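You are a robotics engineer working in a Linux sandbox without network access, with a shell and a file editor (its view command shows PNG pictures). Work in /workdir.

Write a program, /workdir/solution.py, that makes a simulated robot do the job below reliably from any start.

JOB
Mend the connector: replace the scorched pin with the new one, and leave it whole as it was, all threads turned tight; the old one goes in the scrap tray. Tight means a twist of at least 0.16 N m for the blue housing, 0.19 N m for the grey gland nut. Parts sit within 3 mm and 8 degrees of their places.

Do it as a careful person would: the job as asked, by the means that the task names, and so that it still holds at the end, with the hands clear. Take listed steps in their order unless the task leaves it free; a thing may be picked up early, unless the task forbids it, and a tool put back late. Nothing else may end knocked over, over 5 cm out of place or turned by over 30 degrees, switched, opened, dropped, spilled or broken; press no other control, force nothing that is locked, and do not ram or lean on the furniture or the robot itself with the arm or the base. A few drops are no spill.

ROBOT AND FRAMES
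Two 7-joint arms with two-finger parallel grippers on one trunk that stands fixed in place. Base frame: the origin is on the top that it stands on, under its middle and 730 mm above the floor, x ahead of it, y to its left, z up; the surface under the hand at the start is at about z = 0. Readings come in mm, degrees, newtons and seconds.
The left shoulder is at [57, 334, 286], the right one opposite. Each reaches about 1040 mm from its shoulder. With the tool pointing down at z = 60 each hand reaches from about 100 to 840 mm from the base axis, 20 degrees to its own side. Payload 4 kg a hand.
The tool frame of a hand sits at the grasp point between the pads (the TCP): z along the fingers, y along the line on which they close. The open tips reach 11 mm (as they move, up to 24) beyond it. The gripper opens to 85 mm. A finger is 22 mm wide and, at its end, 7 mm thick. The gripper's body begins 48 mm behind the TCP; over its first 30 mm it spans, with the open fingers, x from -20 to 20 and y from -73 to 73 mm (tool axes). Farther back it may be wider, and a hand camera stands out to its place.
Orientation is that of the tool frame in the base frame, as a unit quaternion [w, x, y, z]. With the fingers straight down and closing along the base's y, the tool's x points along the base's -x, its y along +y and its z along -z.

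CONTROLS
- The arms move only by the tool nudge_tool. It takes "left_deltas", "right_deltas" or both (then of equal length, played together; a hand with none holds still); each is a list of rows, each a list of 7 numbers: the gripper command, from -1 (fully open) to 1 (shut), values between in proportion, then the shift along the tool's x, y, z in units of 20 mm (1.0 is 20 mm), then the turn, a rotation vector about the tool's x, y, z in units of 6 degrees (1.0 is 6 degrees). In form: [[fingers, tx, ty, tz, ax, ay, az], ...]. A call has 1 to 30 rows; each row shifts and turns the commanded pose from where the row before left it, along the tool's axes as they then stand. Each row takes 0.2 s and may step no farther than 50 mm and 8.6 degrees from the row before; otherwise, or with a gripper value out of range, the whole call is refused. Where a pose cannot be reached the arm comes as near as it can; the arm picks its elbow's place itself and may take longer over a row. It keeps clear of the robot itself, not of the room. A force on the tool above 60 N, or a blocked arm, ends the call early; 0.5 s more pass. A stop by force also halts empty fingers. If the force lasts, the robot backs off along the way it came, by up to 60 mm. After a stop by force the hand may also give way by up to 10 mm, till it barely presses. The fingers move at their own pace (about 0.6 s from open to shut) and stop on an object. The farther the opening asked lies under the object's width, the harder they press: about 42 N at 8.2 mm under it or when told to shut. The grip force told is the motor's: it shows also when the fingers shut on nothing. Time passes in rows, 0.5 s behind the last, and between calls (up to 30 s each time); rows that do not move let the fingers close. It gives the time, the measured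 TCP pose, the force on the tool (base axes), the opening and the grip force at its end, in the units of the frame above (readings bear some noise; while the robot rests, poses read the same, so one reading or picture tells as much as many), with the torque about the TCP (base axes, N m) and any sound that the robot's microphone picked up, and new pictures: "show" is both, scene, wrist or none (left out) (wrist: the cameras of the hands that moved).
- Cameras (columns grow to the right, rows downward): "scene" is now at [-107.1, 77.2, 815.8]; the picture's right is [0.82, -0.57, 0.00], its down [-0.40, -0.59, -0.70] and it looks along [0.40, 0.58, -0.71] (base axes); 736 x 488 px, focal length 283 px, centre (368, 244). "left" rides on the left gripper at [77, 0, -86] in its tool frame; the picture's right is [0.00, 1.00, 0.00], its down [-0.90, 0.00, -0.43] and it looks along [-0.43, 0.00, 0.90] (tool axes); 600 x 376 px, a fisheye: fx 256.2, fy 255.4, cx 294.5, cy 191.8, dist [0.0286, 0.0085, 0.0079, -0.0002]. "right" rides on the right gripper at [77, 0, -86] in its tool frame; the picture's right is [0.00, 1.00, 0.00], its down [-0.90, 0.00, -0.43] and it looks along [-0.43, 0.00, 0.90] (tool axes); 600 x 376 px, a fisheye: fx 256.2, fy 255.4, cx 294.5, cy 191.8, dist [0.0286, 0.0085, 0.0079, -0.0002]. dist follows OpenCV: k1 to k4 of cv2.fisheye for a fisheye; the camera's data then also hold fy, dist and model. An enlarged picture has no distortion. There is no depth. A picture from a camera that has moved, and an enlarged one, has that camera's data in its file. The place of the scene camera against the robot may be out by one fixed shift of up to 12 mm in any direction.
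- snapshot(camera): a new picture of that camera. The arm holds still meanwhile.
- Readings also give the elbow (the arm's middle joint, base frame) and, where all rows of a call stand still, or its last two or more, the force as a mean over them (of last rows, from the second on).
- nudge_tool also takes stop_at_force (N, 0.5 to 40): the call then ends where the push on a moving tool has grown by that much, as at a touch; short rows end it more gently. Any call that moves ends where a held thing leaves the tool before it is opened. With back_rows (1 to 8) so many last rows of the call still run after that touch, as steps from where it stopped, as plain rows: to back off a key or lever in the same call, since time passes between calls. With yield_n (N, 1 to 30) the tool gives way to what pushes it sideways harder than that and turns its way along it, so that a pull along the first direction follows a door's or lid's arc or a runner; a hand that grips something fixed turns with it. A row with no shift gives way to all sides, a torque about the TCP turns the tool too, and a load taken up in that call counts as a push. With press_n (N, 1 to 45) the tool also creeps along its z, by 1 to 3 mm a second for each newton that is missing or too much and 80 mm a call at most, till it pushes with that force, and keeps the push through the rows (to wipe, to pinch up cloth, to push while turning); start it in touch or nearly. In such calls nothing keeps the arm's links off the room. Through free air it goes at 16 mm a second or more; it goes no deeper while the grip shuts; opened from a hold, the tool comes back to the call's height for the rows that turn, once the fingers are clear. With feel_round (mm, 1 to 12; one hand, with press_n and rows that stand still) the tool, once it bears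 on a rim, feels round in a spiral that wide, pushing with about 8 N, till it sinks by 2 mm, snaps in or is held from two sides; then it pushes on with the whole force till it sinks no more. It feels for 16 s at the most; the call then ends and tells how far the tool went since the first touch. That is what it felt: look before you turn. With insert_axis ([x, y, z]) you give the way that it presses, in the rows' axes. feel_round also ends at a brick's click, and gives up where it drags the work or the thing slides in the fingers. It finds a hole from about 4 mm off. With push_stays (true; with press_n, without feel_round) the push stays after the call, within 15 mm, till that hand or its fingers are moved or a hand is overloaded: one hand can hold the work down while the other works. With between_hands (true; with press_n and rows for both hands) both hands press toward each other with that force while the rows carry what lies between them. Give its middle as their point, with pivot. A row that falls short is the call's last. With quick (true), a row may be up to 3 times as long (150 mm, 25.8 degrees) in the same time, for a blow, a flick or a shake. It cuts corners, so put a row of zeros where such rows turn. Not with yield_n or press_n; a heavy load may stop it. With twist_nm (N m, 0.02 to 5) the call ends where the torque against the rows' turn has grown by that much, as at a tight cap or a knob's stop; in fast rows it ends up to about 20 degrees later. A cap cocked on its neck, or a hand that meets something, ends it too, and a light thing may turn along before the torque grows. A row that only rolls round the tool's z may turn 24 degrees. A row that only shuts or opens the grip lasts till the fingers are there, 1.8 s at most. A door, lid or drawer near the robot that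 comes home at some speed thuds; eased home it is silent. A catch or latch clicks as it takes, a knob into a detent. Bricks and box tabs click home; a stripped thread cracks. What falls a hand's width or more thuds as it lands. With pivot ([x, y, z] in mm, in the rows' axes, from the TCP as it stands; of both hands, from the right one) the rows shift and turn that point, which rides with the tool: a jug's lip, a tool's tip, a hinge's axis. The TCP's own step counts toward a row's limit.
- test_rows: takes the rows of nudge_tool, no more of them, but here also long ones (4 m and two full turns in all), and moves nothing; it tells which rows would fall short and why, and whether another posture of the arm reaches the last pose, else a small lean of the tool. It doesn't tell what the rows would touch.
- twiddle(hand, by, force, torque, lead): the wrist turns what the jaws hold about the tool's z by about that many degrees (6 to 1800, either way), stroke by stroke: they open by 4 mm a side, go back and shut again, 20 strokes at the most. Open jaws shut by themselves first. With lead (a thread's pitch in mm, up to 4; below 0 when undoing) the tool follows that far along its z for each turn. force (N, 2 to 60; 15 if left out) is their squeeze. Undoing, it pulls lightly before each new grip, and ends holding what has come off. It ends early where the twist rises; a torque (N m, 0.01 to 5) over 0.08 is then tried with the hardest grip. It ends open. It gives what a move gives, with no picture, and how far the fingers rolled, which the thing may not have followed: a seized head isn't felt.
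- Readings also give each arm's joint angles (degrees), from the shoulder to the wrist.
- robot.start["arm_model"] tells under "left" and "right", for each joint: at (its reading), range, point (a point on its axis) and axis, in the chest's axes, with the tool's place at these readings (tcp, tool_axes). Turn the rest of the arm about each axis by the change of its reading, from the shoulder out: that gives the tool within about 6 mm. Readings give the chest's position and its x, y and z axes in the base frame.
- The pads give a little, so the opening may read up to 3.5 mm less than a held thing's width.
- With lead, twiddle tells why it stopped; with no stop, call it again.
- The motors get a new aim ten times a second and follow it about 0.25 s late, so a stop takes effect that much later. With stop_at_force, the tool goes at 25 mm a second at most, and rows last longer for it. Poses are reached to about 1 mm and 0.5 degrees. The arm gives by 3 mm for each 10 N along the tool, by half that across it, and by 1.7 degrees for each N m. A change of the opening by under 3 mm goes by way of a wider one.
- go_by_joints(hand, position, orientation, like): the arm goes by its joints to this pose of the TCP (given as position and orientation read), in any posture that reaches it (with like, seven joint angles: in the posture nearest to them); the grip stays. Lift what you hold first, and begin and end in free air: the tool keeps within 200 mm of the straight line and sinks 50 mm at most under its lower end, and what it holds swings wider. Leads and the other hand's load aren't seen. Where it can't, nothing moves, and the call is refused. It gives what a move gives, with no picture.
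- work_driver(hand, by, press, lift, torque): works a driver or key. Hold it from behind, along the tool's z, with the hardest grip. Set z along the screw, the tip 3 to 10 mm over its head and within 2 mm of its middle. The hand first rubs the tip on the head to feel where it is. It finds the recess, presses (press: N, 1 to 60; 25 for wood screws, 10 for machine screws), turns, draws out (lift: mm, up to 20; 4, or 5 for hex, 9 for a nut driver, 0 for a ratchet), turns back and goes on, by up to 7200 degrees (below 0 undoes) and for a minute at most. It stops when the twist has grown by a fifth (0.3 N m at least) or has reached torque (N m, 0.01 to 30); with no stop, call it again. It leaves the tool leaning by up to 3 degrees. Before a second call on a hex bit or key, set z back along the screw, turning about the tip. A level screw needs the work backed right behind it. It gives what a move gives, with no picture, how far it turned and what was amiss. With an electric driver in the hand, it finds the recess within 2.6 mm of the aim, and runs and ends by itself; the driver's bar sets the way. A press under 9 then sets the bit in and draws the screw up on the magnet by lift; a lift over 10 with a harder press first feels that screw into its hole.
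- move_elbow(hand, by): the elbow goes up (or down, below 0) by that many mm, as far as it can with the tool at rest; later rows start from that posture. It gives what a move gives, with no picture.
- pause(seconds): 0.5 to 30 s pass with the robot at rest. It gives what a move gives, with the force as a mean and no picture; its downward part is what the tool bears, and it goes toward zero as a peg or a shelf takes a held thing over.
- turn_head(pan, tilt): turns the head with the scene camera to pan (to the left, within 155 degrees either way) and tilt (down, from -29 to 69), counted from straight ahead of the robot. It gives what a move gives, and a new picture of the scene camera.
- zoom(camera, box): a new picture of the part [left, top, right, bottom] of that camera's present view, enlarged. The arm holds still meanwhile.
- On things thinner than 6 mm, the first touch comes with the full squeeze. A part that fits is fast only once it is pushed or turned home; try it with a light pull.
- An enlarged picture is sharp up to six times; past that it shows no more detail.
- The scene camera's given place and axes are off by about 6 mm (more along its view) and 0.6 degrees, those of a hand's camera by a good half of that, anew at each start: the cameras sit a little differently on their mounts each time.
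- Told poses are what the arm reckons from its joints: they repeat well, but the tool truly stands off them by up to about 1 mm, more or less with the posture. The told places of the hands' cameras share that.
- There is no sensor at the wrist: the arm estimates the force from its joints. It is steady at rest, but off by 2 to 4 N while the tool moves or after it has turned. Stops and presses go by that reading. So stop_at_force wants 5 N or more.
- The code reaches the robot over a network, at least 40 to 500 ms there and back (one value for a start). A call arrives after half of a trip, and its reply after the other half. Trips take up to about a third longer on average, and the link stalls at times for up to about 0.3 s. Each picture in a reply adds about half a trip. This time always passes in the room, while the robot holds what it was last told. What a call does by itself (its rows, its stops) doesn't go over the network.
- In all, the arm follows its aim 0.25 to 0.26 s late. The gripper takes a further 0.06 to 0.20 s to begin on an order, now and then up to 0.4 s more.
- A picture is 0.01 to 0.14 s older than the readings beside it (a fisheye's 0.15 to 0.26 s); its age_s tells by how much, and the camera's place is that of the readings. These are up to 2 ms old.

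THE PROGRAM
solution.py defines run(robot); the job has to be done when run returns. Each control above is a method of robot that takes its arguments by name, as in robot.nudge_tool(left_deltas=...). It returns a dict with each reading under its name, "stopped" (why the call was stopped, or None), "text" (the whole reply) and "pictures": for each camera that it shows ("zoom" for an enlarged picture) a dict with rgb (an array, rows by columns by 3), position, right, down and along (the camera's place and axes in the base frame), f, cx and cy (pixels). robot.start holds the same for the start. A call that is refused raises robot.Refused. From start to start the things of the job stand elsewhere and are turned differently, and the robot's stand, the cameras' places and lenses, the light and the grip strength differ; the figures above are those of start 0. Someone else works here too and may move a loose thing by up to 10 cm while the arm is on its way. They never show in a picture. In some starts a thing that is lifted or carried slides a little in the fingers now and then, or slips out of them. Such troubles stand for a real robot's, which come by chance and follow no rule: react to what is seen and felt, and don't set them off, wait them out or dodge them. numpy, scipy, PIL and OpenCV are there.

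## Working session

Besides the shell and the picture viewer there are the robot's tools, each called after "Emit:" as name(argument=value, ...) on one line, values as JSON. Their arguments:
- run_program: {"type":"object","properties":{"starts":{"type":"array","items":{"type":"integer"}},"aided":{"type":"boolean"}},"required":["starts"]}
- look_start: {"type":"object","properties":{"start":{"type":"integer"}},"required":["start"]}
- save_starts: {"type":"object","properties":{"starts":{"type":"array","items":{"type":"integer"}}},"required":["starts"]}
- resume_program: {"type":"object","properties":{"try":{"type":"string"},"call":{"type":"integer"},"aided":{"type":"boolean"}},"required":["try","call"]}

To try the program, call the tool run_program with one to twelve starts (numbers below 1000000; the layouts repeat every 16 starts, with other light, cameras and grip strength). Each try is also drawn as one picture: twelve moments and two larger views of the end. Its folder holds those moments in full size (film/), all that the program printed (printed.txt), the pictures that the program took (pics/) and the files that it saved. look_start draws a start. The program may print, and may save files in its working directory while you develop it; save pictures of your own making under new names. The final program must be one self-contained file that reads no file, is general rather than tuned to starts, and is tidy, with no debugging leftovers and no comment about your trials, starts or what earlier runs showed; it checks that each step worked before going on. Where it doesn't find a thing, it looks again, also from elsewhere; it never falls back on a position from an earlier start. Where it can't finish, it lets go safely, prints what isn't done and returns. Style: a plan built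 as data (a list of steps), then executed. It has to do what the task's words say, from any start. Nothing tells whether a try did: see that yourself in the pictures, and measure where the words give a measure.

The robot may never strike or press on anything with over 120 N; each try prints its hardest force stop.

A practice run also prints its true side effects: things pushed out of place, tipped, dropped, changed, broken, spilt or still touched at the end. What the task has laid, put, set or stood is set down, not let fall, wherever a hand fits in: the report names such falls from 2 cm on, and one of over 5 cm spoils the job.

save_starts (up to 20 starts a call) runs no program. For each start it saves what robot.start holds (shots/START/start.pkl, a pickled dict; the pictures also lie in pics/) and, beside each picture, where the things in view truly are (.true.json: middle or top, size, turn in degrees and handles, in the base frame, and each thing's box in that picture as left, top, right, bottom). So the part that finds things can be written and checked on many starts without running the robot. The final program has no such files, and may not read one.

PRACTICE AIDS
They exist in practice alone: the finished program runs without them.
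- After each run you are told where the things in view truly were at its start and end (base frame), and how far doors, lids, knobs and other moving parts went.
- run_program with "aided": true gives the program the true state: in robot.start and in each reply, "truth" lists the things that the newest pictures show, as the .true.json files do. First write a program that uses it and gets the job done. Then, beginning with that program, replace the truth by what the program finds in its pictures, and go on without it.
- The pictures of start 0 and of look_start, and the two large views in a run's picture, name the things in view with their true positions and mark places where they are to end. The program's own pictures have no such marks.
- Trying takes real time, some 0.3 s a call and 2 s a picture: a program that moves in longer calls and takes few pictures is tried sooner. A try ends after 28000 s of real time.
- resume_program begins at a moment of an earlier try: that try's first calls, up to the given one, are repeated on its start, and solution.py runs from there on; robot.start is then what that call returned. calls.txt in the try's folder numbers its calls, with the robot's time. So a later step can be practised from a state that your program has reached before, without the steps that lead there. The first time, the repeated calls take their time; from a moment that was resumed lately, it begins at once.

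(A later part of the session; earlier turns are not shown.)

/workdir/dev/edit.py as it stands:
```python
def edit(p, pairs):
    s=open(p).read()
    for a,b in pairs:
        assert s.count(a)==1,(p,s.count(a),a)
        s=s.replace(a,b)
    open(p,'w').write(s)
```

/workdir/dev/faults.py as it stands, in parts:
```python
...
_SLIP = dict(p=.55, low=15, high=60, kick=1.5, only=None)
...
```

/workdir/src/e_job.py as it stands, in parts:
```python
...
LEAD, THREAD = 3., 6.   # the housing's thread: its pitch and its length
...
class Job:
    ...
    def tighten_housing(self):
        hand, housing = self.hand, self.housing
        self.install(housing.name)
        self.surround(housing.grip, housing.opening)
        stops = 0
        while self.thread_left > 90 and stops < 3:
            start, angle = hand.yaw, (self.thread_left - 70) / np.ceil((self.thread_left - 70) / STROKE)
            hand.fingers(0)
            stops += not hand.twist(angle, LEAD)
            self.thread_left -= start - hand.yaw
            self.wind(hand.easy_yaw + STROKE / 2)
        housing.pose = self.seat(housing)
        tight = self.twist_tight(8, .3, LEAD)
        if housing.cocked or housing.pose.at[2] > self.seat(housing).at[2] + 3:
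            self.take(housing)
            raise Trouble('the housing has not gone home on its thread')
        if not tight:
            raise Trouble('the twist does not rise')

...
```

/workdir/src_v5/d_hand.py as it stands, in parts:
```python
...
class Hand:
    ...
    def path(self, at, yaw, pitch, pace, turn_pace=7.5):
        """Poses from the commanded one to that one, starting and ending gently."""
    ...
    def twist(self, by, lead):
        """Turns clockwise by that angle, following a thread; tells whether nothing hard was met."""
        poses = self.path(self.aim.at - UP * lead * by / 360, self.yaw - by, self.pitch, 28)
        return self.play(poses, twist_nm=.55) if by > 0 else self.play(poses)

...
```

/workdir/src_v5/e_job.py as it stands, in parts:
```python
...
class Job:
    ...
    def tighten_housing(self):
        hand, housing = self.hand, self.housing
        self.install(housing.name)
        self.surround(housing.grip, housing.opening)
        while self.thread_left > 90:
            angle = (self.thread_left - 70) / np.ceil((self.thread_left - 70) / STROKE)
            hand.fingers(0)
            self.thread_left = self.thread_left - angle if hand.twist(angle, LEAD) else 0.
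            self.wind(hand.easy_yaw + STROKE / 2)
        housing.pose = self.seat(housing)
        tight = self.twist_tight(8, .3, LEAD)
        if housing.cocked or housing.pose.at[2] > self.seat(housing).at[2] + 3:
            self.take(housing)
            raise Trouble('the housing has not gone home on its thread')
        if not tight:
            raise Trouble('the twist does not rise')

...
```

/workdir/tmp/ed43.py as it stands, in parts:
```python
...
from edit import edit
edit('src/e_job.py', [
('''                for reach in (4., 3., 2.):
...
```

```bash
cd /workdir && awk '/STEP screw the housing tight/{f=1} f' runs/041_start49/log.txt | cut -c1-260
```

```text
STEP screw the housing tight
#208 move<fly_over<hover<surround<tighten_housing t=388 p=[397.4, 548.4, 189.8] yaw=-134 pit=0.0 f=[-0.0, -0.0, -0.0] w=72.4 j=[-21, 20, 15, -6] 
#209 move<fly_over<hover<surround<tighten_housing t=393 p=[399.1, 547.7, 190.3] yaw=-4 pit=0.1 f=[-2.0, -1.0, 0.0] w=72.4 j=[1, 24, 47, -121] 
#210 look<remeasure<hover<surround<tighten_housin zoom 
      fit HOUSING x12 q=0.87 at=[398.4, 549.1, 71.3] yaw=74.2 lean=0.2 hand=[0.4, 1.3, 119.0]
#211 fingers<surround<tighten_housing t=395 p=[399.1, 547.7, 190.3] yaw=-4 pit=0.2 f=[-2.0, -1.0, 0.0] w=72.4 j=[1, 24, 47, -121] 
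#212 move<surround<tighten_housing t=396 p=[399.1, 547.7, 190.3] yaw=-4 pit=0.2 f=[-2.0, -1.0, 0.0] w=72.4 j=[1, 24, 47, -121] 
#213 feel<lower<surround<tighten_housing t=399 p=[398.7, 548.5, 123.8] yaw=-4 pit=0.2 f=[-1.0, 1.0, 1.0] w=72.4 j=[-2, 31, 42, -115] 
#214 fingers<tighten_housing t=401 p=[398.6, 548.2, 124.0] yaw=-4 pit=0.2 f=[-1.0, 1.0, 1.0] w=54.4 j=[-2, 31, 42, -115] 
#215 twist<tighten_housing t=406 p=[398.9, 548.6, 123.4] yaw=-100 pit=0.2 f=[1.0, -1.0, -0.0] w=54.4 j=[-20, 26, 16, -36] stopped in row 14 (left hand): the torque grew by the amount asked
#216 fingers<wind<tighten_housing t=407 p=[398.9, 548.6, 123.3] yaw=-99 pit=0.2 f=[1.0, -0.0, 0.0] w=72.4 j=[-20, 26, 17, -37] 
#217 move<wind<tighten_housing t=411 p=[399.6, 548.4, 123.2] yaw=-4 pit=0.2 f=[-0.0, -0.0, 0.0] w=72.4 j=[-2, 31, 43, -115] 
#218 settle<wind<tighten_housing t=412 p=[398.1, 548.8, 123.9] yaw=-4 pit=0.2 f=[1.0, -1.0, -1.0] w=72.4 j=[-2, 31, 43, -114] 
#219 fingers<tighten_housing t=414 p=[398.1, 548.3, 124.0] yaw=-4 pit=0.2 f=[-0.0, -2.0, 2.0] w=54.8 j=[-2, 31, 43, -114] 
#220 twist<tighten_housing t=422 p=[399.9, 548.6, 123.0] yaw=-175 pit=0.2 f=[2.0, 1.0, 0.0] w=54.8 j=[-34, 26, -2, 25] stopped in row 25 (left hand): the torque grew by the amount asked
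#221 fingers<wind<tighten_housing t=423 p=[399.8, 548.6, 122.9] yaw=-175 pit=0.2 f=[1.0, 0.0, -0.0] w=72.0 j=[-34, 26, -2, 25] 
#222 move<wind<tighten_housing t=429 p=[399.6, 548.4, 123.1] yaw=-4 pit=0.1 f=[-1.0, -0.0, 1.0] w=72.0 j=[-1, 31, 44, -113] 
#223 settle<wind<tighten_housing t=430 p=[398.6, 548.8, 122.8] yaw=-4 pit=0.1 f=[-1.0, 0.0, 1.0] w=72.0 j=[-1, 31, 44, -113] 
#224 fingers<tighten_housing t=432 p=[398.4, 548.0, 123.2] yaw=-4 pit=0.2 f=[-2.0, -2.0, 2.0] w=54.0 j=[-1, 31, 44, -113] 
#225 twist<tighten_housing t=440 p=[399.3, 548.3, 122.1] yaw=-182 pit=0.2 f=[2.0, -0.0, -0.0] w=54.0 j=[-35, 26, -3, 33] stopped in row 26 (left hand): the torque grew by the amount asked
#226 fingers<wind<tighten_housing t=442 p=[399.3, 548.3, 122.0] yaw=-182 pit=0.2 f=[2.0, 0.0, -1.0] w=72.0 j=[-35, 26, -3, 32] 
#227 move<wind<tighten_housing t=448 p=[399.0, 548.1, 122.1] yaw=-4 pit=0.2 f=[0.0, -1.0, 1.0] w=72.0 j=[0, 32, 46, -112] 
#228 settle<wind<tighten_housing t=448 p=[398.5, 549.0, 121.8] yaw=-4 pit=0.1 f=[0.0, -1.0, -0.0] w=72.0 j=[-1, 32, 45, -112] 
#229 twiddle<twist_tight<tighten_housing t=454 p=[398.6, 548.5, 121.5] yaw=-44 pit=0.1 f=[0.0, -0.0, -0.0] w=67.2 j=[-8, 29, 35, -80] fingers rolled: 40.0 | strokes: 1
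#230 twiddle<twist_tight<tighten_housing t=460 p=[398.9, 548.7, 121.3] yaw=-84 pit=0.1 f=[2.0, 0.0, -1.0] w=67.2 j=[-15, 27, 24, -47] fingers rolled: 40.0 | strokes: 1
#231 twiddle<twist_tight<tighten_housing t=466 p=[398.6, 548.0, 121.2] yaw=-124 pit=0.0 f=[1.0, 0.0, -1.0] w=67.2 j=[-22, 26, 13, -15] fingers rolled: 40.0 | strokes: 1
#232 twiddle<twist_tight<tighten_housing t=472 p=[398.6, 548.2, 121.1] yaw=-164 pit=-0.1 f=[2.0, 1.0, -0.0] w=67.2 j=[-30, 26, 2, 18] fingers rolled: 40.0 | strokes: 1
#233 twiddle<twist_tight<tighten_housing t=478 p=[398.7, 548.7, 120.9] yaw=-204 pit=-0.2 f=[2.0, -0.0, -1.0] w=66.4 j=[-38, 27, -7, 51] fingers rolled: 40.0 | strokes: 1
#234 twiddle<twist_tight<tighten_housing t=483 p=[398.3, 548.2, 120.7] yaw=-244 pit=-0.1 f=[2.0, 0.0, -1.0] w=66.4 j=[-46, 28, -18, 84] fingers rolled: 40.0 | strokes: 1
#235 fingers<twist_tight<tighten_housing t=484 p=[398.3, 548.2, 120.7] yaw=-244 pit=-0.1 f=[2.0, 1.0, -1.0] w=72.4 j=[-46, 28, -18, 84] 
#236 move<fly_over<hover<twist_tight<tighten_hous t=486 p=[399.0, 548.1, 184.2] yaw=-244 pit=0.1 f=[2.0, 0.0, -1.0] w=72.4 j=[-48, 22, -21, 87] 
#237 look<remeasure<hover<twist_tight<tighten_hou zoom 
      fit HOUSING x12 q=0.91 at=[398.3, 549.1, 66.0] yaw=74.2 lean=0.0 hand=[-0.0, 1.0, 118.0]
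PRINT screw the housing tight: the twist does not rise
#238 feel<recover t=488 p=[398.4, 548.0, 189.4] yaw=-244 pit=0.1 f=[-0.0, 0.0, -1.0] w=72.4 j=[-48, 21, -21, 87] 
#239 move<fly_over<hover<surround<tighten_housing t=495 p=[398.6, 548.9, 185.9] yaw=-24 pit=0.1 f=[-2.0, -0.0, 0.0] w=72.4 j=[-10, 22, 31, -108] 
#240 move<fly_over<hover<surround<tighten_housing t=497 p=[398.1, 548.6, 185.3] yaw=-5 pit=0.2 f=[-2.0, 0.0, 1.0] w=72.4 j=[-8, 22, 34, -127] 
#241 look<remeasure<hover<surround<tighten_housin zoom 
      fit HOUSING x12 q=0.84 at=[398.7, 549.2, 65.7] yaw=74.2 lean=0.0 hand=[-0.6, 0.5, 119.4]
#242 fingers<surround<tighten_housing t=499 p=[398.1, 548.5, 185.2] yaw=-5 pit=0.2 f=[-2.0, -0.0, 1.0] w=72.4 j=[-8, 22, 34, -127] 
#243 move<surround<tighten_housing t=500 p=[398.1, 548.5, 185.2] yaw=-5 pit=0.2 f=[-2.0, 0.0, 1.0] w=72.4 j=[-8, 22, 34, -127] 
#244 feel<lower<surround<tighten_housing t=503 p=[398.9, 548.2, 119.9] yaw=-5 pit=0.2 f=[-0.0, -1.0, 0.0] w=72.4 j=[-10, 29, 31, -122] 
#245 feel<lower<surround<tighten_housing t=504 p=[399.2, 548.5, 117.6] yaw=-5 pit=0.2 f=[1.0, 0.0, 1.0] w=72.4 j=[-10, 29, 30, -122] 
#246 settle<surround<tighten_housing t=505 p=[398.3, 549.2, 117.7] yaw=-5 pit=0.1 f=[1.0, 0.0, 0.0] w=72.4 j=[-10, 29, 30, -121] 
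#247 fingers<tighten_housing t=507 p=[398.5, 548.2, 117.9] yaw=-4 pit=0.1 f=[0.0, 0.0, 0.0] w=53.2 j=[-10, 29, 31, -122] 
#248 twist<tighten_housing t=509 p=[398.6, 548.6, 117.6] yaw=-42 pit=0.1 f=[0.0, 0.0, 0.0] w=53.2 j=[-17, 27, 21, -90] stopped in row 7 (left hand): the torque grew by the amount asked
#249 fingers<wind<tighten_housing t=510 p=[398.6, 548.6, 117.6] yaw=-42 pit=0.1 f=[2.0, 0.0, -0.0] w=72.4 j=[-17, 27, 21, -91] 
#250 move<wind<tighten_housing t=513 p=[398.5, 548.7, 117.8] yaw=-3 pit=0.0 f=[-0.0, -0.0, -0.0] w=72.4 j=[-9, 29, 32, -122] 
#251 fingers<tighten_housing t=514 p=[398.5, 548.3, 118.0] yaw=-3 pit=0.0 f=[-0.0, -1.0, -0.0] w=54.8 j=[-9, 29, 32, -122] 
#252 twist<tighten_housing t=516 p=[398.7, 548.3, 118.1] yaw=-14 pit=0.0 f=[0.0, 0.0, -1.0] w=53.2 j=[-11, 28, 29, -113] stopped in row 3 (left hand): the torque grew by the amount asked
#253 fingers<wind<tighten_housing t=517 p=[398.7, 548.3, 118.1] yaw=-14 pit=0.0 f=[0.0, -1.0, -1.0] w=72.4 j=[-11, 28, 29, -113] 
#254 move<wind<tighten_housing t=518 p=[398.8, 548.4, 118.2] yaw=-4 pit=-0.1 f=[0.0, -0.0, 0.0] w=72.4 j=[-9, 29, 32, -121] 
#255 settle<wind<tighten_housing t=519 p=[399.2, 549.2, 118.7] yaw=-4 pit=-0.1 f=[-0.0, 0.0, -1.0] w=72.4 j=[-9, 29, 32, -121] 
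#256 fingers<tighten_housing t=521 p=[398.5, 548.5, 118.2] yaw=-4 pit=-0.1 f=[-2.0, -2.0, 1.0] w=54.8 j=[-9, 29, 32, -121] 
#257 twist<tighten_housing t=522 p=[398.8, 548.6, 118.4] yaw=-16 pit=-0.1 f=[-1.0, 0.0, -0.0] w=53.2 j=[-11, 28, 29, -111] stopped in row 3 (left hand): the torque grew by the amount asked
#258 fingers<wind<tighten_housing t=524 p=[399.3, 548.3, 118.3] yaw=-15 pit=0.0 f=[0.0, -0.0, -1.0] w=72.4 j=[-11, 28, 29, -112] 
#259 move<wind<tighten_housing t=525 p=[399.5, 548.4, 118.6] yaw=-4 pit=-0.1 f=[0.0, -0.0, 1.0] w=72.4 j=[-9, 29, 33, -121] 
#260 settle<wind<tighten_housing t=526 p=[398.5, 548.9, 118.5] yaw=-4 pit=-0.1 f=[0.0, -1.0, -0.0] w=72.4 j=[-9, 29, 33, -121] 
#261 twiddle<twist_tight<tighten_housing t=538 p=[398.9, 548.5, 119.1] yaw=-10 pit=-0.1 f=[0.0, 1.0, -0.0] w=68.0 j=[-10, 29, 31, -116] fingers rolled: 2.0 | strokes: 2 | stopped: the twist at the wrist rose to the torque asked for
#262 fingers<twist_tight<tighten_housing t=539 p=[399.0, 548.5, 119.1] yaw=-10 pit=-0.1 f=[0.0, 1.0, -0.0] w=72.0 j=[-10, 29, 31, -116] 
#263 move<fly_over<hover<twist_tight<tighten_hous t=540 p=[399.4, 548.8, 184.4] yaw=-10 pit=-0.2 f=[1.0, 0.0, -1.0] w=72.0 j=[-6, 22, 35, -120] 
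#264 look<remeasure<hover<twist_tight<tighten_hou zoom 
      fit HOUSING x12 q=0.80 at=[398.0, 550.0, 65.7] yaw=74.2 lean=0.0 hand=[1.7, 0.9, 118.5]
STEP screw the gland nut tight
#265 move<fly_over<hover<surround<tighten_nut t=543 p=[398.0, 550.0, 184.2] yaw=-4 pit=-0.1 f=[0.0, 0.0, -1.0] w=72.0 j=[-6, 23, 37, -125] 
#266 look<remeasure<hover<surround<tighten_nut zoom 
      fit HOUSING x12 q=0.84 at=[396.3, 549.6, 64.9] yaw=74.2 lean=1.4 hand=[2.4, -0.5, 119.2]
#267 fingers<surround<tighten_nut t=546 p=[398.1, 550.1, 184.2] yaw=-4 pit=-0.2 f=[0.0, 0.0, -1.0] w=52.0 j=[-6, 23, 37, -125] 
#268 move<surround<tighten_nut t=547 p=[398.1, 550.0, 184.2] yaw=-4 pit=-0.2 f=[-0.0, 0.0, -1.0] w=52.0 j=[-6, 23, 37, -125] 
#269 feel<lower<surround<tighten_nut t=549 p=[397.7, 550.1, 158.2] yaw=-4 pit=-0.1 f=[1.0, -0.0, -0.0] w=52.0 j=[-7, 25, 36, -123] 
#270 settle<surround<tighten_nut t=550 p=[398.2, 549.1, 158.1] yaw=-4 pit=-0.2 f=[1.0, 1.0, 1.0] w=52.0 j=[-7, 25, 36, -123] 
#271 twiddle<twist_tight<tighten_nut t=562 p=[397.9, 548.8, 158.2] yaw=-14 pit=-0.0 f=[1.0, -1.0, -1.0] w=52.0 j=[-8, 25, 33, -115] fingers rolled: 8.0 | strokes: 2 | stopped: the twist at the wrist rose to the torque asked for
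#272 fingers<twist_tight<tighten_nut t=563 p=[397.9, 548.8, 158.2] yaw=-14 pit=-0.0 f=[1.0, -0.0, -0.0] w=72.0 j=[-8, 25, 33, -115] 
#273 move<fly_over<hover<twist_tight<tighten_nut t=564 p=[397.8, 549.0, 183.5] yaw=-14 pit=-0.1 f=[1.0, 0.0, 0.0] w=72.0 j=[-7, 22, 35, -117] 
#274 look<remeasure<hover<twist_tight<tighten_nut zoom 
      fit HOUSING x12 q=0.82 at=[396.5, 550.0, 65.5] yaw=74.2 lean=0.9 hand=[1.6, 0.8, 118.0]
STEP stand clear
#275 move<stand_clear t=568 p=[397.3, 548.9, 289.6] yaw=-14 pit=-0.1 f=[0.0, -1.0, -0.0] w=72.0 j=[-4, 15, 37, -122] 
PRINT The connector is mended and the scorched pin lies in the scrap tray.
END
```

```bash
cd /workdir && cat > tmp/ed44.py <<'E'
import sys; sys.path.insert(0,'dev')
from edit import edit
edit('src/e_job.py', [
('''        stops = 0
        while self.thread_left > 90 and stops < 3:
''','''        while self.thread_left > 90:
'''),
('''            stops += not hand.twist(angle, LEAD)
            self.thread_left -= start - hand.yaw
''','''            stuck = not hand.twist(angle, LEAD) and start - hand.yaw < 30
            self.thread_left = 0. if stuck else self.thread_left - (start - hand.yaw)
'''),
])
E
python3 tmp/ed44.py
cat > dev/drop_housing.py <<'E'

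_SLIP.update(p=1, low=58, high=95, kick=5, tilt=6, only=[('housing', True)])
ATTEMPTS = 4
PLAN = PLAN[:6] + PLAN[-1:]
E
./build.sh dev/wrap.py dev/faults.py dev/drop_housing.py
```

```text
1669 solution.py
```

Emit:
run_program(starts=[0,1,2,3,4,5,6,7])

```text
start 0: the program ran to its end; ended at 259 s after 124 calls; force stops 0; side effects: none; picture: runs/043_start0/film.png
truly, at the start (base frame, mm): new pin middle [354.0, 495.0, 43.0], turned -135.0 degrees; blue shroud middle [399.0, 619.0, 49.0], turned -135.0 degrees; blue housing middle [400.0, 619.0, 105.0], turned -135.0 degrees; grey gland nut middle [400.0, 619.0, 143.0], turned -135.0 degrees; scrap top [251.0, 541.0, 14.0], turned -135.0 degrees; switch bar leaflet middle [513.0, -32.0, 133.0], turned -135.0 degrees; white face plate middle [332.0, -7.0, 15.0], turned -135.0 degrees; frame rest middle [410.0, 71.0, 5.0], turned -135.0 degrees; grey back box middle [347.0, 134.0, 13.0], turned -135.0 degrees; black grid middle [488.0, 148.0, 15.0], turned -135.0 degrees; cream dimmer knob middle [247.0, 0.0, 8.0], turned -135.0 degrees; red rocker middle [209.0, 39.0, 6.0], turned -135.0 degrees; scrap tray middle [251.0, 541.0, 21.0], turned -135.0 degrees; orange lens middle [205.0, -42.0, 7.0], turned -135.0 degrees; blue rocker middle [166.0, -4.0, 6.0], turned -135.0 degrees; red switch module middle [481.0, 254.0, 13.0], turned -135.0 degrees
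truly, at the end (base frame, mm): new pin middle [353.0, 495.0, 43.0], turned -135.0 degrees; blue pin middle [388.0, 615.0, 63.0], turned -135.0 degrees; green pin middle [409.0, 610.0, 63.0], turned -136.0 degrees; red pin keeper middle [515.0, 627.0, 24.0], turned -133.0 degrees; white liner middle [431.0, 727.0, 25.0], turned -153.0 degrees; black cord clamp middle [431.0, 727.0, 46.0], turned -153.0 degrees; blue shroud middle [399.0, 619.0, 49.0], turned -135.0 degrees; blue housing middle [517.0, 716.0, 49.0], turned 46.0 degrees; grey gland nut middle [517.0, 716.0, 87.0], turned 46.0 degrees; scorched pin middle [403.0, 631.0, 63.0], turned -135.0 degrees; scrap top [251.0, 541.0, 14.0], turned -135.0 degrees; switch bar leaflet middle [513.0, -32.0, 133.0], turned -135.0 degrees; steel holder middle [400.0, 618.0, 28.0], turned -135.0 degrees; black skirt ring middle [509.0, 502.0, 14.0], turned -135.0 degrees; repair work board middle [399.0, 618.0, 20.0], turned -135.0 degrees; white face plate middle [332.0, -7.0, 15.0], turned -135.0 degrees
FAULT slip ('housing', True) 83
unscrew the housing and set it aside: the housing slipped out of the fingers
The connector is mended and the scorched pin lies in the scrap tray.

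start 1: the program ran to its end; ended at 433 s after 245 calls; force stops 0; side effects: sp liner on the floor; sp clamp on the floor; sp housing on the floor; sp nut on the floor; picture: runs/043_start1/film.png
truly, at the start (base frame, mm): new pin middle [354.0, 424.0, 43.0], turned -135.0 degrees; black cord clamp middle [400.0, 548.0, 119.0], turned -135.0 degrees; blue shroud middle [399.0, 548.0, 49.0], turned -135.0 degrees; blue housing middle [400.0, 548.0, 105.0], turned -135.0 degrees; grey gland nut middle [400.0, 548.0, 143.0], turned -135.0 degrees; scrap top [251.0, 470.0, 14.0], turned -135.0 degrees; steel holder middle [400.0, 548.0, 28.0], turned -135.0 degrees; repair work board middle [400.0, 548.0, 20.0], turned -135.0 degrees; scrap tray middle [251.0, 470.0, 21.0], turned -135.0 degrees; black skirt ring middle [509.0, 431.0, 14.0], turned -135.0 degrees; brass lamp shell middle [460.0, 382.0, 13.0], turned -135.0 degrees; blue switch module middle [417.0, 332.0, 13.0], turned -135.0 degrees; switch bar leaflet middle [513.0, -103.0, 133.0], turned -135.0 degrees; grey back box middle [346.0, 64.0, 13.0], turned -135.0 degrees; white outlet module middle [375.0, 290.0, 11.0], turned -135.0 degrees; black skirt ring middle [562.0, 378.0, 14.0], turned -135.0 degrees
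truly, at the end (base frame, mm): new pin middle [353.0, 424.0, 43.0], turned -135.0 degrees; blue pin middle [387.0, 544.0, 63.0], turned -135.0 degrees; green pin middle [408.0, 538.0, 63.0], turned -136.0 degrees; red pin keeper middle [399.0, 547.0, 92.0], turned -134.0 degrees; white liner middle [123.0, 956.0, -715.0], turned -168.0 degrees; black cord clamp middle [116.0, 1078.0, -720.0], turned -161.0 degrees; blue shroud middle [399.0, 548.0, 49.0], turned -135.0 degrees; blue housing middle [-62.0, 1608.0, -702.0], turned 31.0 degrees; grey gland nut middle [-43.0, 1575.0, -702.0], turned 31.0 degrees; scorched pin middle [403.0, 560.0, 63.0], turned -135.0 degrees; scrap top [251.0, 470.0, 14.0], turned -135.0 degrees; steel holder middle [400.0, 548.0, 28.0], turned -135.0 degrees; repair work board middle [399.0, 548.0, 20.0], turned -135.0 degrees; black skirt ring middle [509.0, 431.0, 14.0], turned -135.0 degrees; scrap tray middle [251.0, 470.0, 21.0], turned -135.0 degrees; brass lamp shell middle [460.0, 382.0, 13.0], turned -135.0 degrees
FAULT slip ('housing', True) 91
unscrew the housing and set it aside: the housing slipped out of the fingers
unscrew the housing and set it aside: the fingers did not close on the housing
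unscrew the housing and set it aside: the fingers did not close on the housing
unscrew the housing and set it aside: the housing is not to be seen
Not done: unscrew the housing and set it aside; set aside the liner with the cord clamp; tell which pin is scorched; set aside the pin keeper

start 2: the program ran to its end; ended at 256 s after 123 calls; force stops 0; side effects: none; picture: runs/043_start2/film.png
truly, at the start (base frame, mm): new pin middle [354.0, 495.0, 43.0], turned -135.0 degrees; blue shroud middle [399.0, 619.0, 49.0], turned -135.0 degrees; blue housing middle [400.0, 619.0, 105.0], turned -135.0 degrees; grey gland nut middle [400.0, 619.0, 143.0], turned -135.0 degrees; scrap top [251.0, 541.0, 14.0], turned -135.0 degrees; switch bar leaflet middle [513.0, -32.0, 133.0], turned -135.0 degrees; frame rest middle [410.0, 71.0, 5.0], turned -135.0 degrees; white face plate middle [332.0, -7.0, 15.0], turned -135.0 degrees; black grid middle [488.0, 148.0, 15.0], turned -135.0 degrees; steel holder middle [400.0, 619.0, 28.0], turned -135.0 degrees; grey back box middle [347.0, 134.0, 13.0], turned -135.0 degrees; scrap tray middle [251.0, 541.0, 21.0], turned -135.0 degrees; repair work board middle [400.0, 619.0, 20.0], turned -135.0 degrees; brass lamp shell middle [460.0, 452.0, 13.0], turned -135.0 degrees; blue switch module middle [417.0, 403.0, 13.0], turned -135.0 degrees; black skirt ring middle [509.0, 502.0, 14.0], turned -135.0 degrees
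truly, at the end (base frame, mm): new pin middle [353.0, 495.0, 43.0], turned -135.0 degrees; blue pin middle [386.0, 615.0, 63.0], turned -135.0 degrees; green pin middle [408.0, 610.0, 63.0], turned -136.0 degrees; red pin keeper middle [510.0, 621.0, 24.0], turned -137.0 degrees; white liner middle [425.0, 732.0, 25.0], turned -154.0 degrees; black cord clamp middle [425.0, 732.0, 46.0], turned -152.0 degrees; blue shroud middle [399.0, 619.0, 49.0], turned -135.0 degrees; blue housing middle [513.0, 710.0, 49.0], turned 54.0 degrees; grey gland nut middle [513.0, 710.0, 87.0], turned 54.0 degrees; scorched pin middle [402.0, 631.0, 63.0], turned -135.0 degrees; scrap top [251.0, 541.0, 14.0], turned -135.0 degrees; switch bar leaflet middle [513.0, -32.0, 133.0], turned -135.0 degrees; steel holder middle [399.0, 619.0, 28.0], turned -135.0 degrees; black skirt ring middle [509.0, 502.0, 14.0], turned -135.0 degrees; repair work board middle [399.0, 619.0, 20.0], turned -135.0 degrees; black skirt ring middle [562.0, 449.0, 14.0], turned -135.0 degrees
FAULT slip ('housing', True) 79
unscrew the housing and set it aside: the housing slipped out of the fingers
The connector is mended and the scorched pin lies in the scrap tray.

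start 3: the program ran to its end; ended at 257 s after 120 calls; force stops 0; side effects: none; picture: runs/043_start3/film.png
truly, at the start (base frame, mm): new pin middle [354.0, 424.0, 43.0], turned -135.0 degrees; black cord clamp middle [400.0, 548.0, 119.0], turned -135.0 degrees; blue shroud middle [399.0, 548.0, 49.0], turned -135.0 degrees; blue housing middle [400.0, 548.0, 105.0], turned -135.0 degrees; grey gland nut middle [400.0, 548.0, 143.0], turned -135.0 degrees; scrap top [251.0, 470.0, 14.0], turned -135.0 degrees; switch bar leaflet middle [513.0, -103.0, 133.0], turned -135.0 degrees; grey back box middle [346.0, 64.0, 13.0], turned -135.0 degrees; frame rest middle [410.0, 0.0, 5.0], turned -135.0 degrees; black grid middle [488.0, 78.0, 15.0], turned -135.0 degrees; steel holder middle [400.0, 548.0, 28.0], turned -135.0 degrees; black skirt ring middle [509.0, 431.0, 14.0], turned -135.0 degrees; white face plate middle [332.0, -78.0, 15.0], turned -135.0 degrees; brass lamp shell middle [460.0, 382.0, 13.0], turned -135.0 degrees; repair work board middle [400.0, 548.0, 20.0], turned -135.0 degrees; blue switch module middle [417.0, 332.0, 13.0], turned -135.0 degrees
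truly, at the end (base frame, mm): new pin middle [354.0, 424.0, 43.0], turned -135.0 degrees; blue pin middle [387.0, 544.0, 63.0], turned -135.0 degrees; green pin middle [409.0, 539.0, 63.0], turned -135.0 degrees; red pin keeper middle [515.0, 554.0, 24.0], turned -135.0 degrees; white liner middle [424.0, 665.0, 25.0], turned -75.0 degrees; black cord clamp middle [424.0, 665.0, 46.0], turned -75.0 degrees; blue shroud middle [399.0, 548.0, 49.0], turned -135.0 degrees; blue housing middle [511.0, 641.0, 49.0], turned 52.0 degrees; grey gland nut middle [511.0, 641.0, 87.0], turned 52.0 degrees; scorched pin middle [403.0, 560.0, 63.0], turned -135.0 degrees; scrap top [251.0, 470.0, 14.0], turned -135.0 degrees; steel holder middle [400.0, 548.0, 28.0], turned -135.0 degrees; black skirt ring middle [509.0, 431.0, 14.0], turned -135.0 degrees; repair work board middle [400.0, 548.0, 20.0], turned -135.0 degrees; black skirt ring middle [562.0, 378.0, 14.0], turned -135.0 degrees; wooden lamp base middle [690.0, 541.0, 17.0], turned -135.0 degrees
FAULT slip ('housing', True) 95
unscrew the housing and set it aside: the housing slipped out of the fingers
The connector is mended and the scorched pin lies in the scrap tray.

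start 4: the program ran to its end; ended at 348 s after 149 calls; force stops 0; side effects: none; picture: runs/043_start4/film.png
truly, at the start (base frame, mm): new pin middle [354.0, 424.0, 43.0], turned -135.0 degrees; black cord clamp middle [400.0, 548.0, 119.0], turned -135.0 degrees; blue shroud middle [399.0, 548.0, 49.0], turned -135.0 degrees; blue housing middle [400.0, 548.0, 105.0], turned -135.0 degrees; grey gland nut middle [400.0, 548.0, 143.0], turned -135.0 degrees; scrap top [251.0, 470.0, 14.0], turned -135.0 degrees; switch bar leaflet middle [513.0, -103.0, 133.0], turned -135.0 degrees; grey back box middle [346.0, 64.0, 13.0], turned -135.0 degrees; frame rest middle [410.0, 0.0, 5.0], turned -135.0 degrees; black grid middle [488.0, 78.0, 15.0], turned -135.0 degrees; white face plate middle [332.0, -78.0, 15.0], turned -135.0 degrees; steel holder middle [400.0, 548.0, 28.0], turned -135.0 degrees; repair work board middle [400.0, 548.0, 20.0], turned -135.0 degrees; black skirt ring middle [509.0, 431.0, 14.0], turned -135.0 degrees; cream dimmer knob middle [247.0, -71.0, 8.0], turned -135.0 degrees; red switch module middle [481.0, 184.0, 13.0], turned -135.0 degrees
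truly, at the end (base frame, mm): new pin middle [354.0, 424.0, 43.0], turned -135.0 degrees; blue pin middle [387.0, 544.0, 63.0], turned -135.0 degrees; green pin middle [409.0, 539.0, 63.0], turned -135.0 degrees; red pin keeper middle [400.0, 548.0, 92.0], turned -135.0 degrees; white liner middle [464.0, 668.0, 25.0], turned 70.0 degrees; black cord clamp middle [424.0, 650.0, 20.0], turned 13.0 degrees; blue shroud middle [400.0, 548.0, 49.0], turned -135.0 degrees; blue housing middle [530.0, 651.0, 38.0], turned -48.0 degrees; grey gland nut middle [502.0, 625.0, 38.0], turned -48.0 degrees; scrap top [252.0, 470.0, 14.0], turned -135.0 degrees; steel holder middle [400.0, 548.0, 28.0], turned -135.0 degrees; repair work board middle [400.0, 548.0, 20.0], turned -135.0 degrees; switch bar leaflet middle [513.0, -103.0, 133.0], turned -135.0 degrees; black skirt ring middle [509.0, 431.0, 14.0], turned -135.0 degrees; grey back box middle [346.0, 64.0, 13.0], turned -135.0 degrees; scrap tray middle [252.0, 470.0, 21.0], turned -135.0 degrees
FAULT slip ('housing', True) 83
unscrew the housing and set it aside: the housing slipped out of the fingers
unscrew the housing and set it aside: the place on the board is taken
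unscrew the housing and set it aside: the arm fell short
unscrew the housing and set it aside: the arm fell short
Not done: unscrew the housing and set it aside; set aside the liner with the cord clamp; tell which pin is scorched; set aside the pin keeper

start 5: the program ran to its end; ended at 712 s after 419 calls; force stops 0; side effects: sp clamp on the floor; sp housing on the floor; sp nut on the floor; picture: runs/043_start5/film.png
truly, at the start (base frame, mm): new pin middle [354.0, 424.0, 43.0], turned -135.0 degrees; black cord clamp middle [400.0, 548.0, 119.0], turned -135.0 degrees; blue shroud middle [399.0, 548.0, 49.0], turned -135.0 degrees; blue housing middle [400.0, 548.0, 105.0], turned -135.0 degrees; grey gland nut middle [400.0, 548.0, 143.0], turned -135.0 degrees; scrap top [251.0, 470.0, 14.0], turned -135.0 degrees; switch bar leaflet middle [513.0, -103.0, 133.0], turned -135.0 degrees; grey back box middle [346.0, 64.0, 13.0], turned -135.0 degrees; frame rest middle [410.0, 0.0, 5.0], turned -135.0 degrees; white face plate middle [332.0, -78.0, 15.0], turned -135.0 degrees; black grid middle [488.0, 78.0, 15.0], turned -135.0 degrees; steel holder middle [400.0, 548.0, 28.0], turned -135.0 degrees; cream dimmer knob middle [247.0, -71.0, 8.0], turned -135.0 degrees; repair work board middle [400.0, 548.0, 20.0], turned -135.0 degrees; red rocker middle [209.0, -32.0, 6.0], turned -135.0 degrees; black skirt ring middle [509.0, 431.0, 14.0], turned -135.0 degrees
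truly, at the end (base frame, mm): new pin middle [354.0, 424.0, 43.0], turned -135.0 degrees; blue pin middle [388.0, 545.0, 63.0], turned -137.0 degrees; green pin middle [409.0, 539.0, 63.0], turned -135.0 degrees; red pin keeper middle [400.0, 548.0, 92.0], turned -136.0 degrees; white liner middle [333.0, 618.0, 25.0], turned 159.0 degrees; black cord clamp middle [48.0, 903.0, -717.0], turned -21.0 degrees; blue shroud middle [400.0, 548.0, 49.0], turned -135.0 degrees; blue housing middle [8.0, 1048.0, -702.0], turned 53.0 degrees; grey gland nut middle [-22.0, 1071.0, -702.0], turned 53.0 degrees; scorched pin middle [403.0, 561.0, 63.0], turned -134.0 degrees; scrap top [251.0, 470.0, 14.0], turned -135.0 degrees; switch bar leaflet middle [513.0, -103.0, 133.0], turned -135.0 degrees; steel holder middle [400.0, 548.0, 28.0], turned -135.0 degrees; grey back box middle [346.0, 64.0, 13.0], turned -135.0 degrees; frame rest middle [410.0, 0.0, 5.0], turned -135.0 degrees; repair work board middle [400.0, 548.0, 20.0], turned -135.0 degrees
FAULT slip ('housing', True) 93
unscrew the housing and set it aside: the housing slipped out of the fingers
unscrew the housing and set it aside: the housing is not to be seen
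unscrew the housing and set it aside: the housing is not to be seen
unscrew the housing and set it aside: the fingers did not close on the housing
Not done: unscrew the housing and set it aside; set aside the liner with the cord clamp; tell which pin is scorched; set aside the pin keeper

start 6: the program ran to its end; ended at 294 s after 125 calls; force stops 0; side effects: none; picture: runs/043_start6/film.png
truly, at the start (base frame, mm): new pin middle [354.0, 424.0, 43.0], turned -135.0 degrees; black cord clamp middle [400.0, 548.0, 119.0], turned -135.0 degrees; blue shroud middle [399.0, 548.0, 49.0], turned -135.0 degrees; blue housing middle [400.0, 548.0, 105.0], turned -135.0 degrees; grey gland nut middle [400.0, 548.0, 143.0], turned -135.0 degrees; scrap top [251.0, 470.0, 14.0], turned -135.0 degrees; grey back box middle [346.0, 64.0, 13.0], turned -135.0 degrees; switch bar leaflet middle [513.0, -103.0, 133.0], turned -135.0 degrees; frame rest middle [410.0, 0.0, 5.0], turned -135.0 degrees; black grid middle [488.0, 78.0, 15.0], turned -135.0 degrees; white face plate middle [332.0, -78.0, 15.0], turned -135.0 degrees; red switch module middle [481.0, 184.0, 13.0], turned -135.0 degrees; cream dimmer knob middle [247.0, -71.0, 8.0], turned -135.0 degrees; steel holder middle [400.0, 548.0, 28.0], turned -135.0 degrees; grey dimmer module middle [428.0, 237.0, 14.0], turned -135.0 degrees; red rocker middle [209.0, -32.0, 6.0], turned -135.0 degrees
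truly, at the end (base frame, mm): new pin middle [354.0, 425.0, 43.0], turned -135.0 degrees; blue pin middle [387.0, 545.0, 63.0], turned -135.0 degrees; green pin middle [409.0, 539.0, 63.0], turned -135.0 degrees; red pin keeper middle [403.0, 664.0, 24.0], turned -156.0 degrees; white liner middle [511.0, 583.0, 25.0], turned -120.0 degrees; black cord clamp middle [511.0, 584.0, 46.0], turned -120.0 degrees; blue shroud middle [400.0, 549.0, 49.0], turned -135.0 degrees; blue housing middle [487.0, 667.0, 49.0], turned 51.0 degrees; grey gland nut middle [487.0, 667.0, 87.0], turned 51.0 degrees; scorched pin middle [403.0, 561.0, 63.0], turned -135.0 degrees; scrap top [251.0, 471.0, 14.0], turned -135.0 degrees; grey back box middle [346.0, 64.0, 13.0], turned -135.0 degrees; switch bar leaflet middle [513.0, -103.0, 133.0], turned -135.0 degrees; frame rest middle [410.0, 0.0, 5.0], turned -135.0 degrees; steel holder middle [400.0, 549.0, 28.0], turned -135.0 degrees; black grid middle [488.0, 78.0, 15.0], turned -135.0 degrees
FAULT slip ('housing', True) 60
unscrew the housing and set it aside: the housing slipped out of the fingers
The connector is mended and the scorched pin lies in the scrap tray.

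start 7: the program ran to its end; ended at 260 s after 123 calls; force stops 0; side effects: none; picture: runs/043_start7/film.png
truly, at the start (base frame, mm): new pin middle [354.0, 424.0, 43.0], turned -135.0 degrees; black cord clamp middle [400.0, 548.0, 119.0], turned -135.0 degrees; blue shroud middle [399.0, 548.0, 49.0], turned -135.0 degrees; blue housing middle [400.0, 548.0, 105.0], turned -135.0 degrees; grey gland nut middle [400.0, 548.0, 143.0], turned -135.0 degrees; scrap top [251.0, 470.0, 14.0], turned -135.0 degrees; grey back box middle [346.0, 64.0, 13.0], turned -135.0 degrees; frame rest middle [410.0, 0.0, 5.0], turned -135.0 degrees; switch bar leaflet middle [513.0, -103.0, 133.0], turned -135.0 degrees; black grid middle [488.0, 78.0, 15.0], turned -135.0 degrees; steel holder middle [400.0, 548.0, 28.0], turned -135.0 degrees; white face plate middle [332.0, -78.0, 15.0], turned -135.0 degrees; black skirt ring middle [509.0, 431.0, 14.0], turned -135.0 degrees; repair work board middle [400.0, 548.0, 20.0], turned -135.0 degrees; red switch module middle [481.0, 184.0, 13.0], turned -135.0 degrees; brass lamp shell middle [460.0, 382.0, 13.0], turned -135.0 degrees
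truly, at the end (base frame, mm): new pin middle [353.0, 424.0, 43.0], turned -135.0 degrees; blue pin middle [387.0, 545.0, 63.0], turned -135.0 degrees; green pin middle [409.0, 539.0, 63.0], turned -135.0 degrees; red pin keeper middle [511.0, 549.0, 24.0], turned -135.0 degrees; white liner middle [431.0, 661.0, 25.0], turned -150.0 degrees; black cord clamp middle [431.0, 661.0, 46.0], turned -150.0 degrees; blue shroud middle [399.0, 548.0, 49.0], turned -135.0 degrees; blue housing middle [517.0, 636.0, 49.0], turned 56.0 degrees; grey gland nut middle [517.0, 636.0, 87.0], turned 56.0 degrees; scorched pin middle [403.0, 561.0, 63.0], turned -135.0 degrees; scrap top [251.0, 470.0, 14.0], turned -135.0 degrees; grey back box middle [346.0, 64.0, 13.0], turned -135.0 degrees; frame rest middle [410.0, 0.0, 5.0], turned -135.0 degrees; steel holder middle [400.0, 548.0, 28.0], turned -135.0 degrees; switch bar leaflet middle [513.0, -103.0, 133.0], turned -135.0 degrees; black grid middle [488.0, 78.0, 15.0], turned -135.0 degrees
FAULT slip ('housing', True) 60
unscrew the housing and set it aside: the housing slipped out of the fingers
The connector is mended and the scorched pin lies in the scrap tray.
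```

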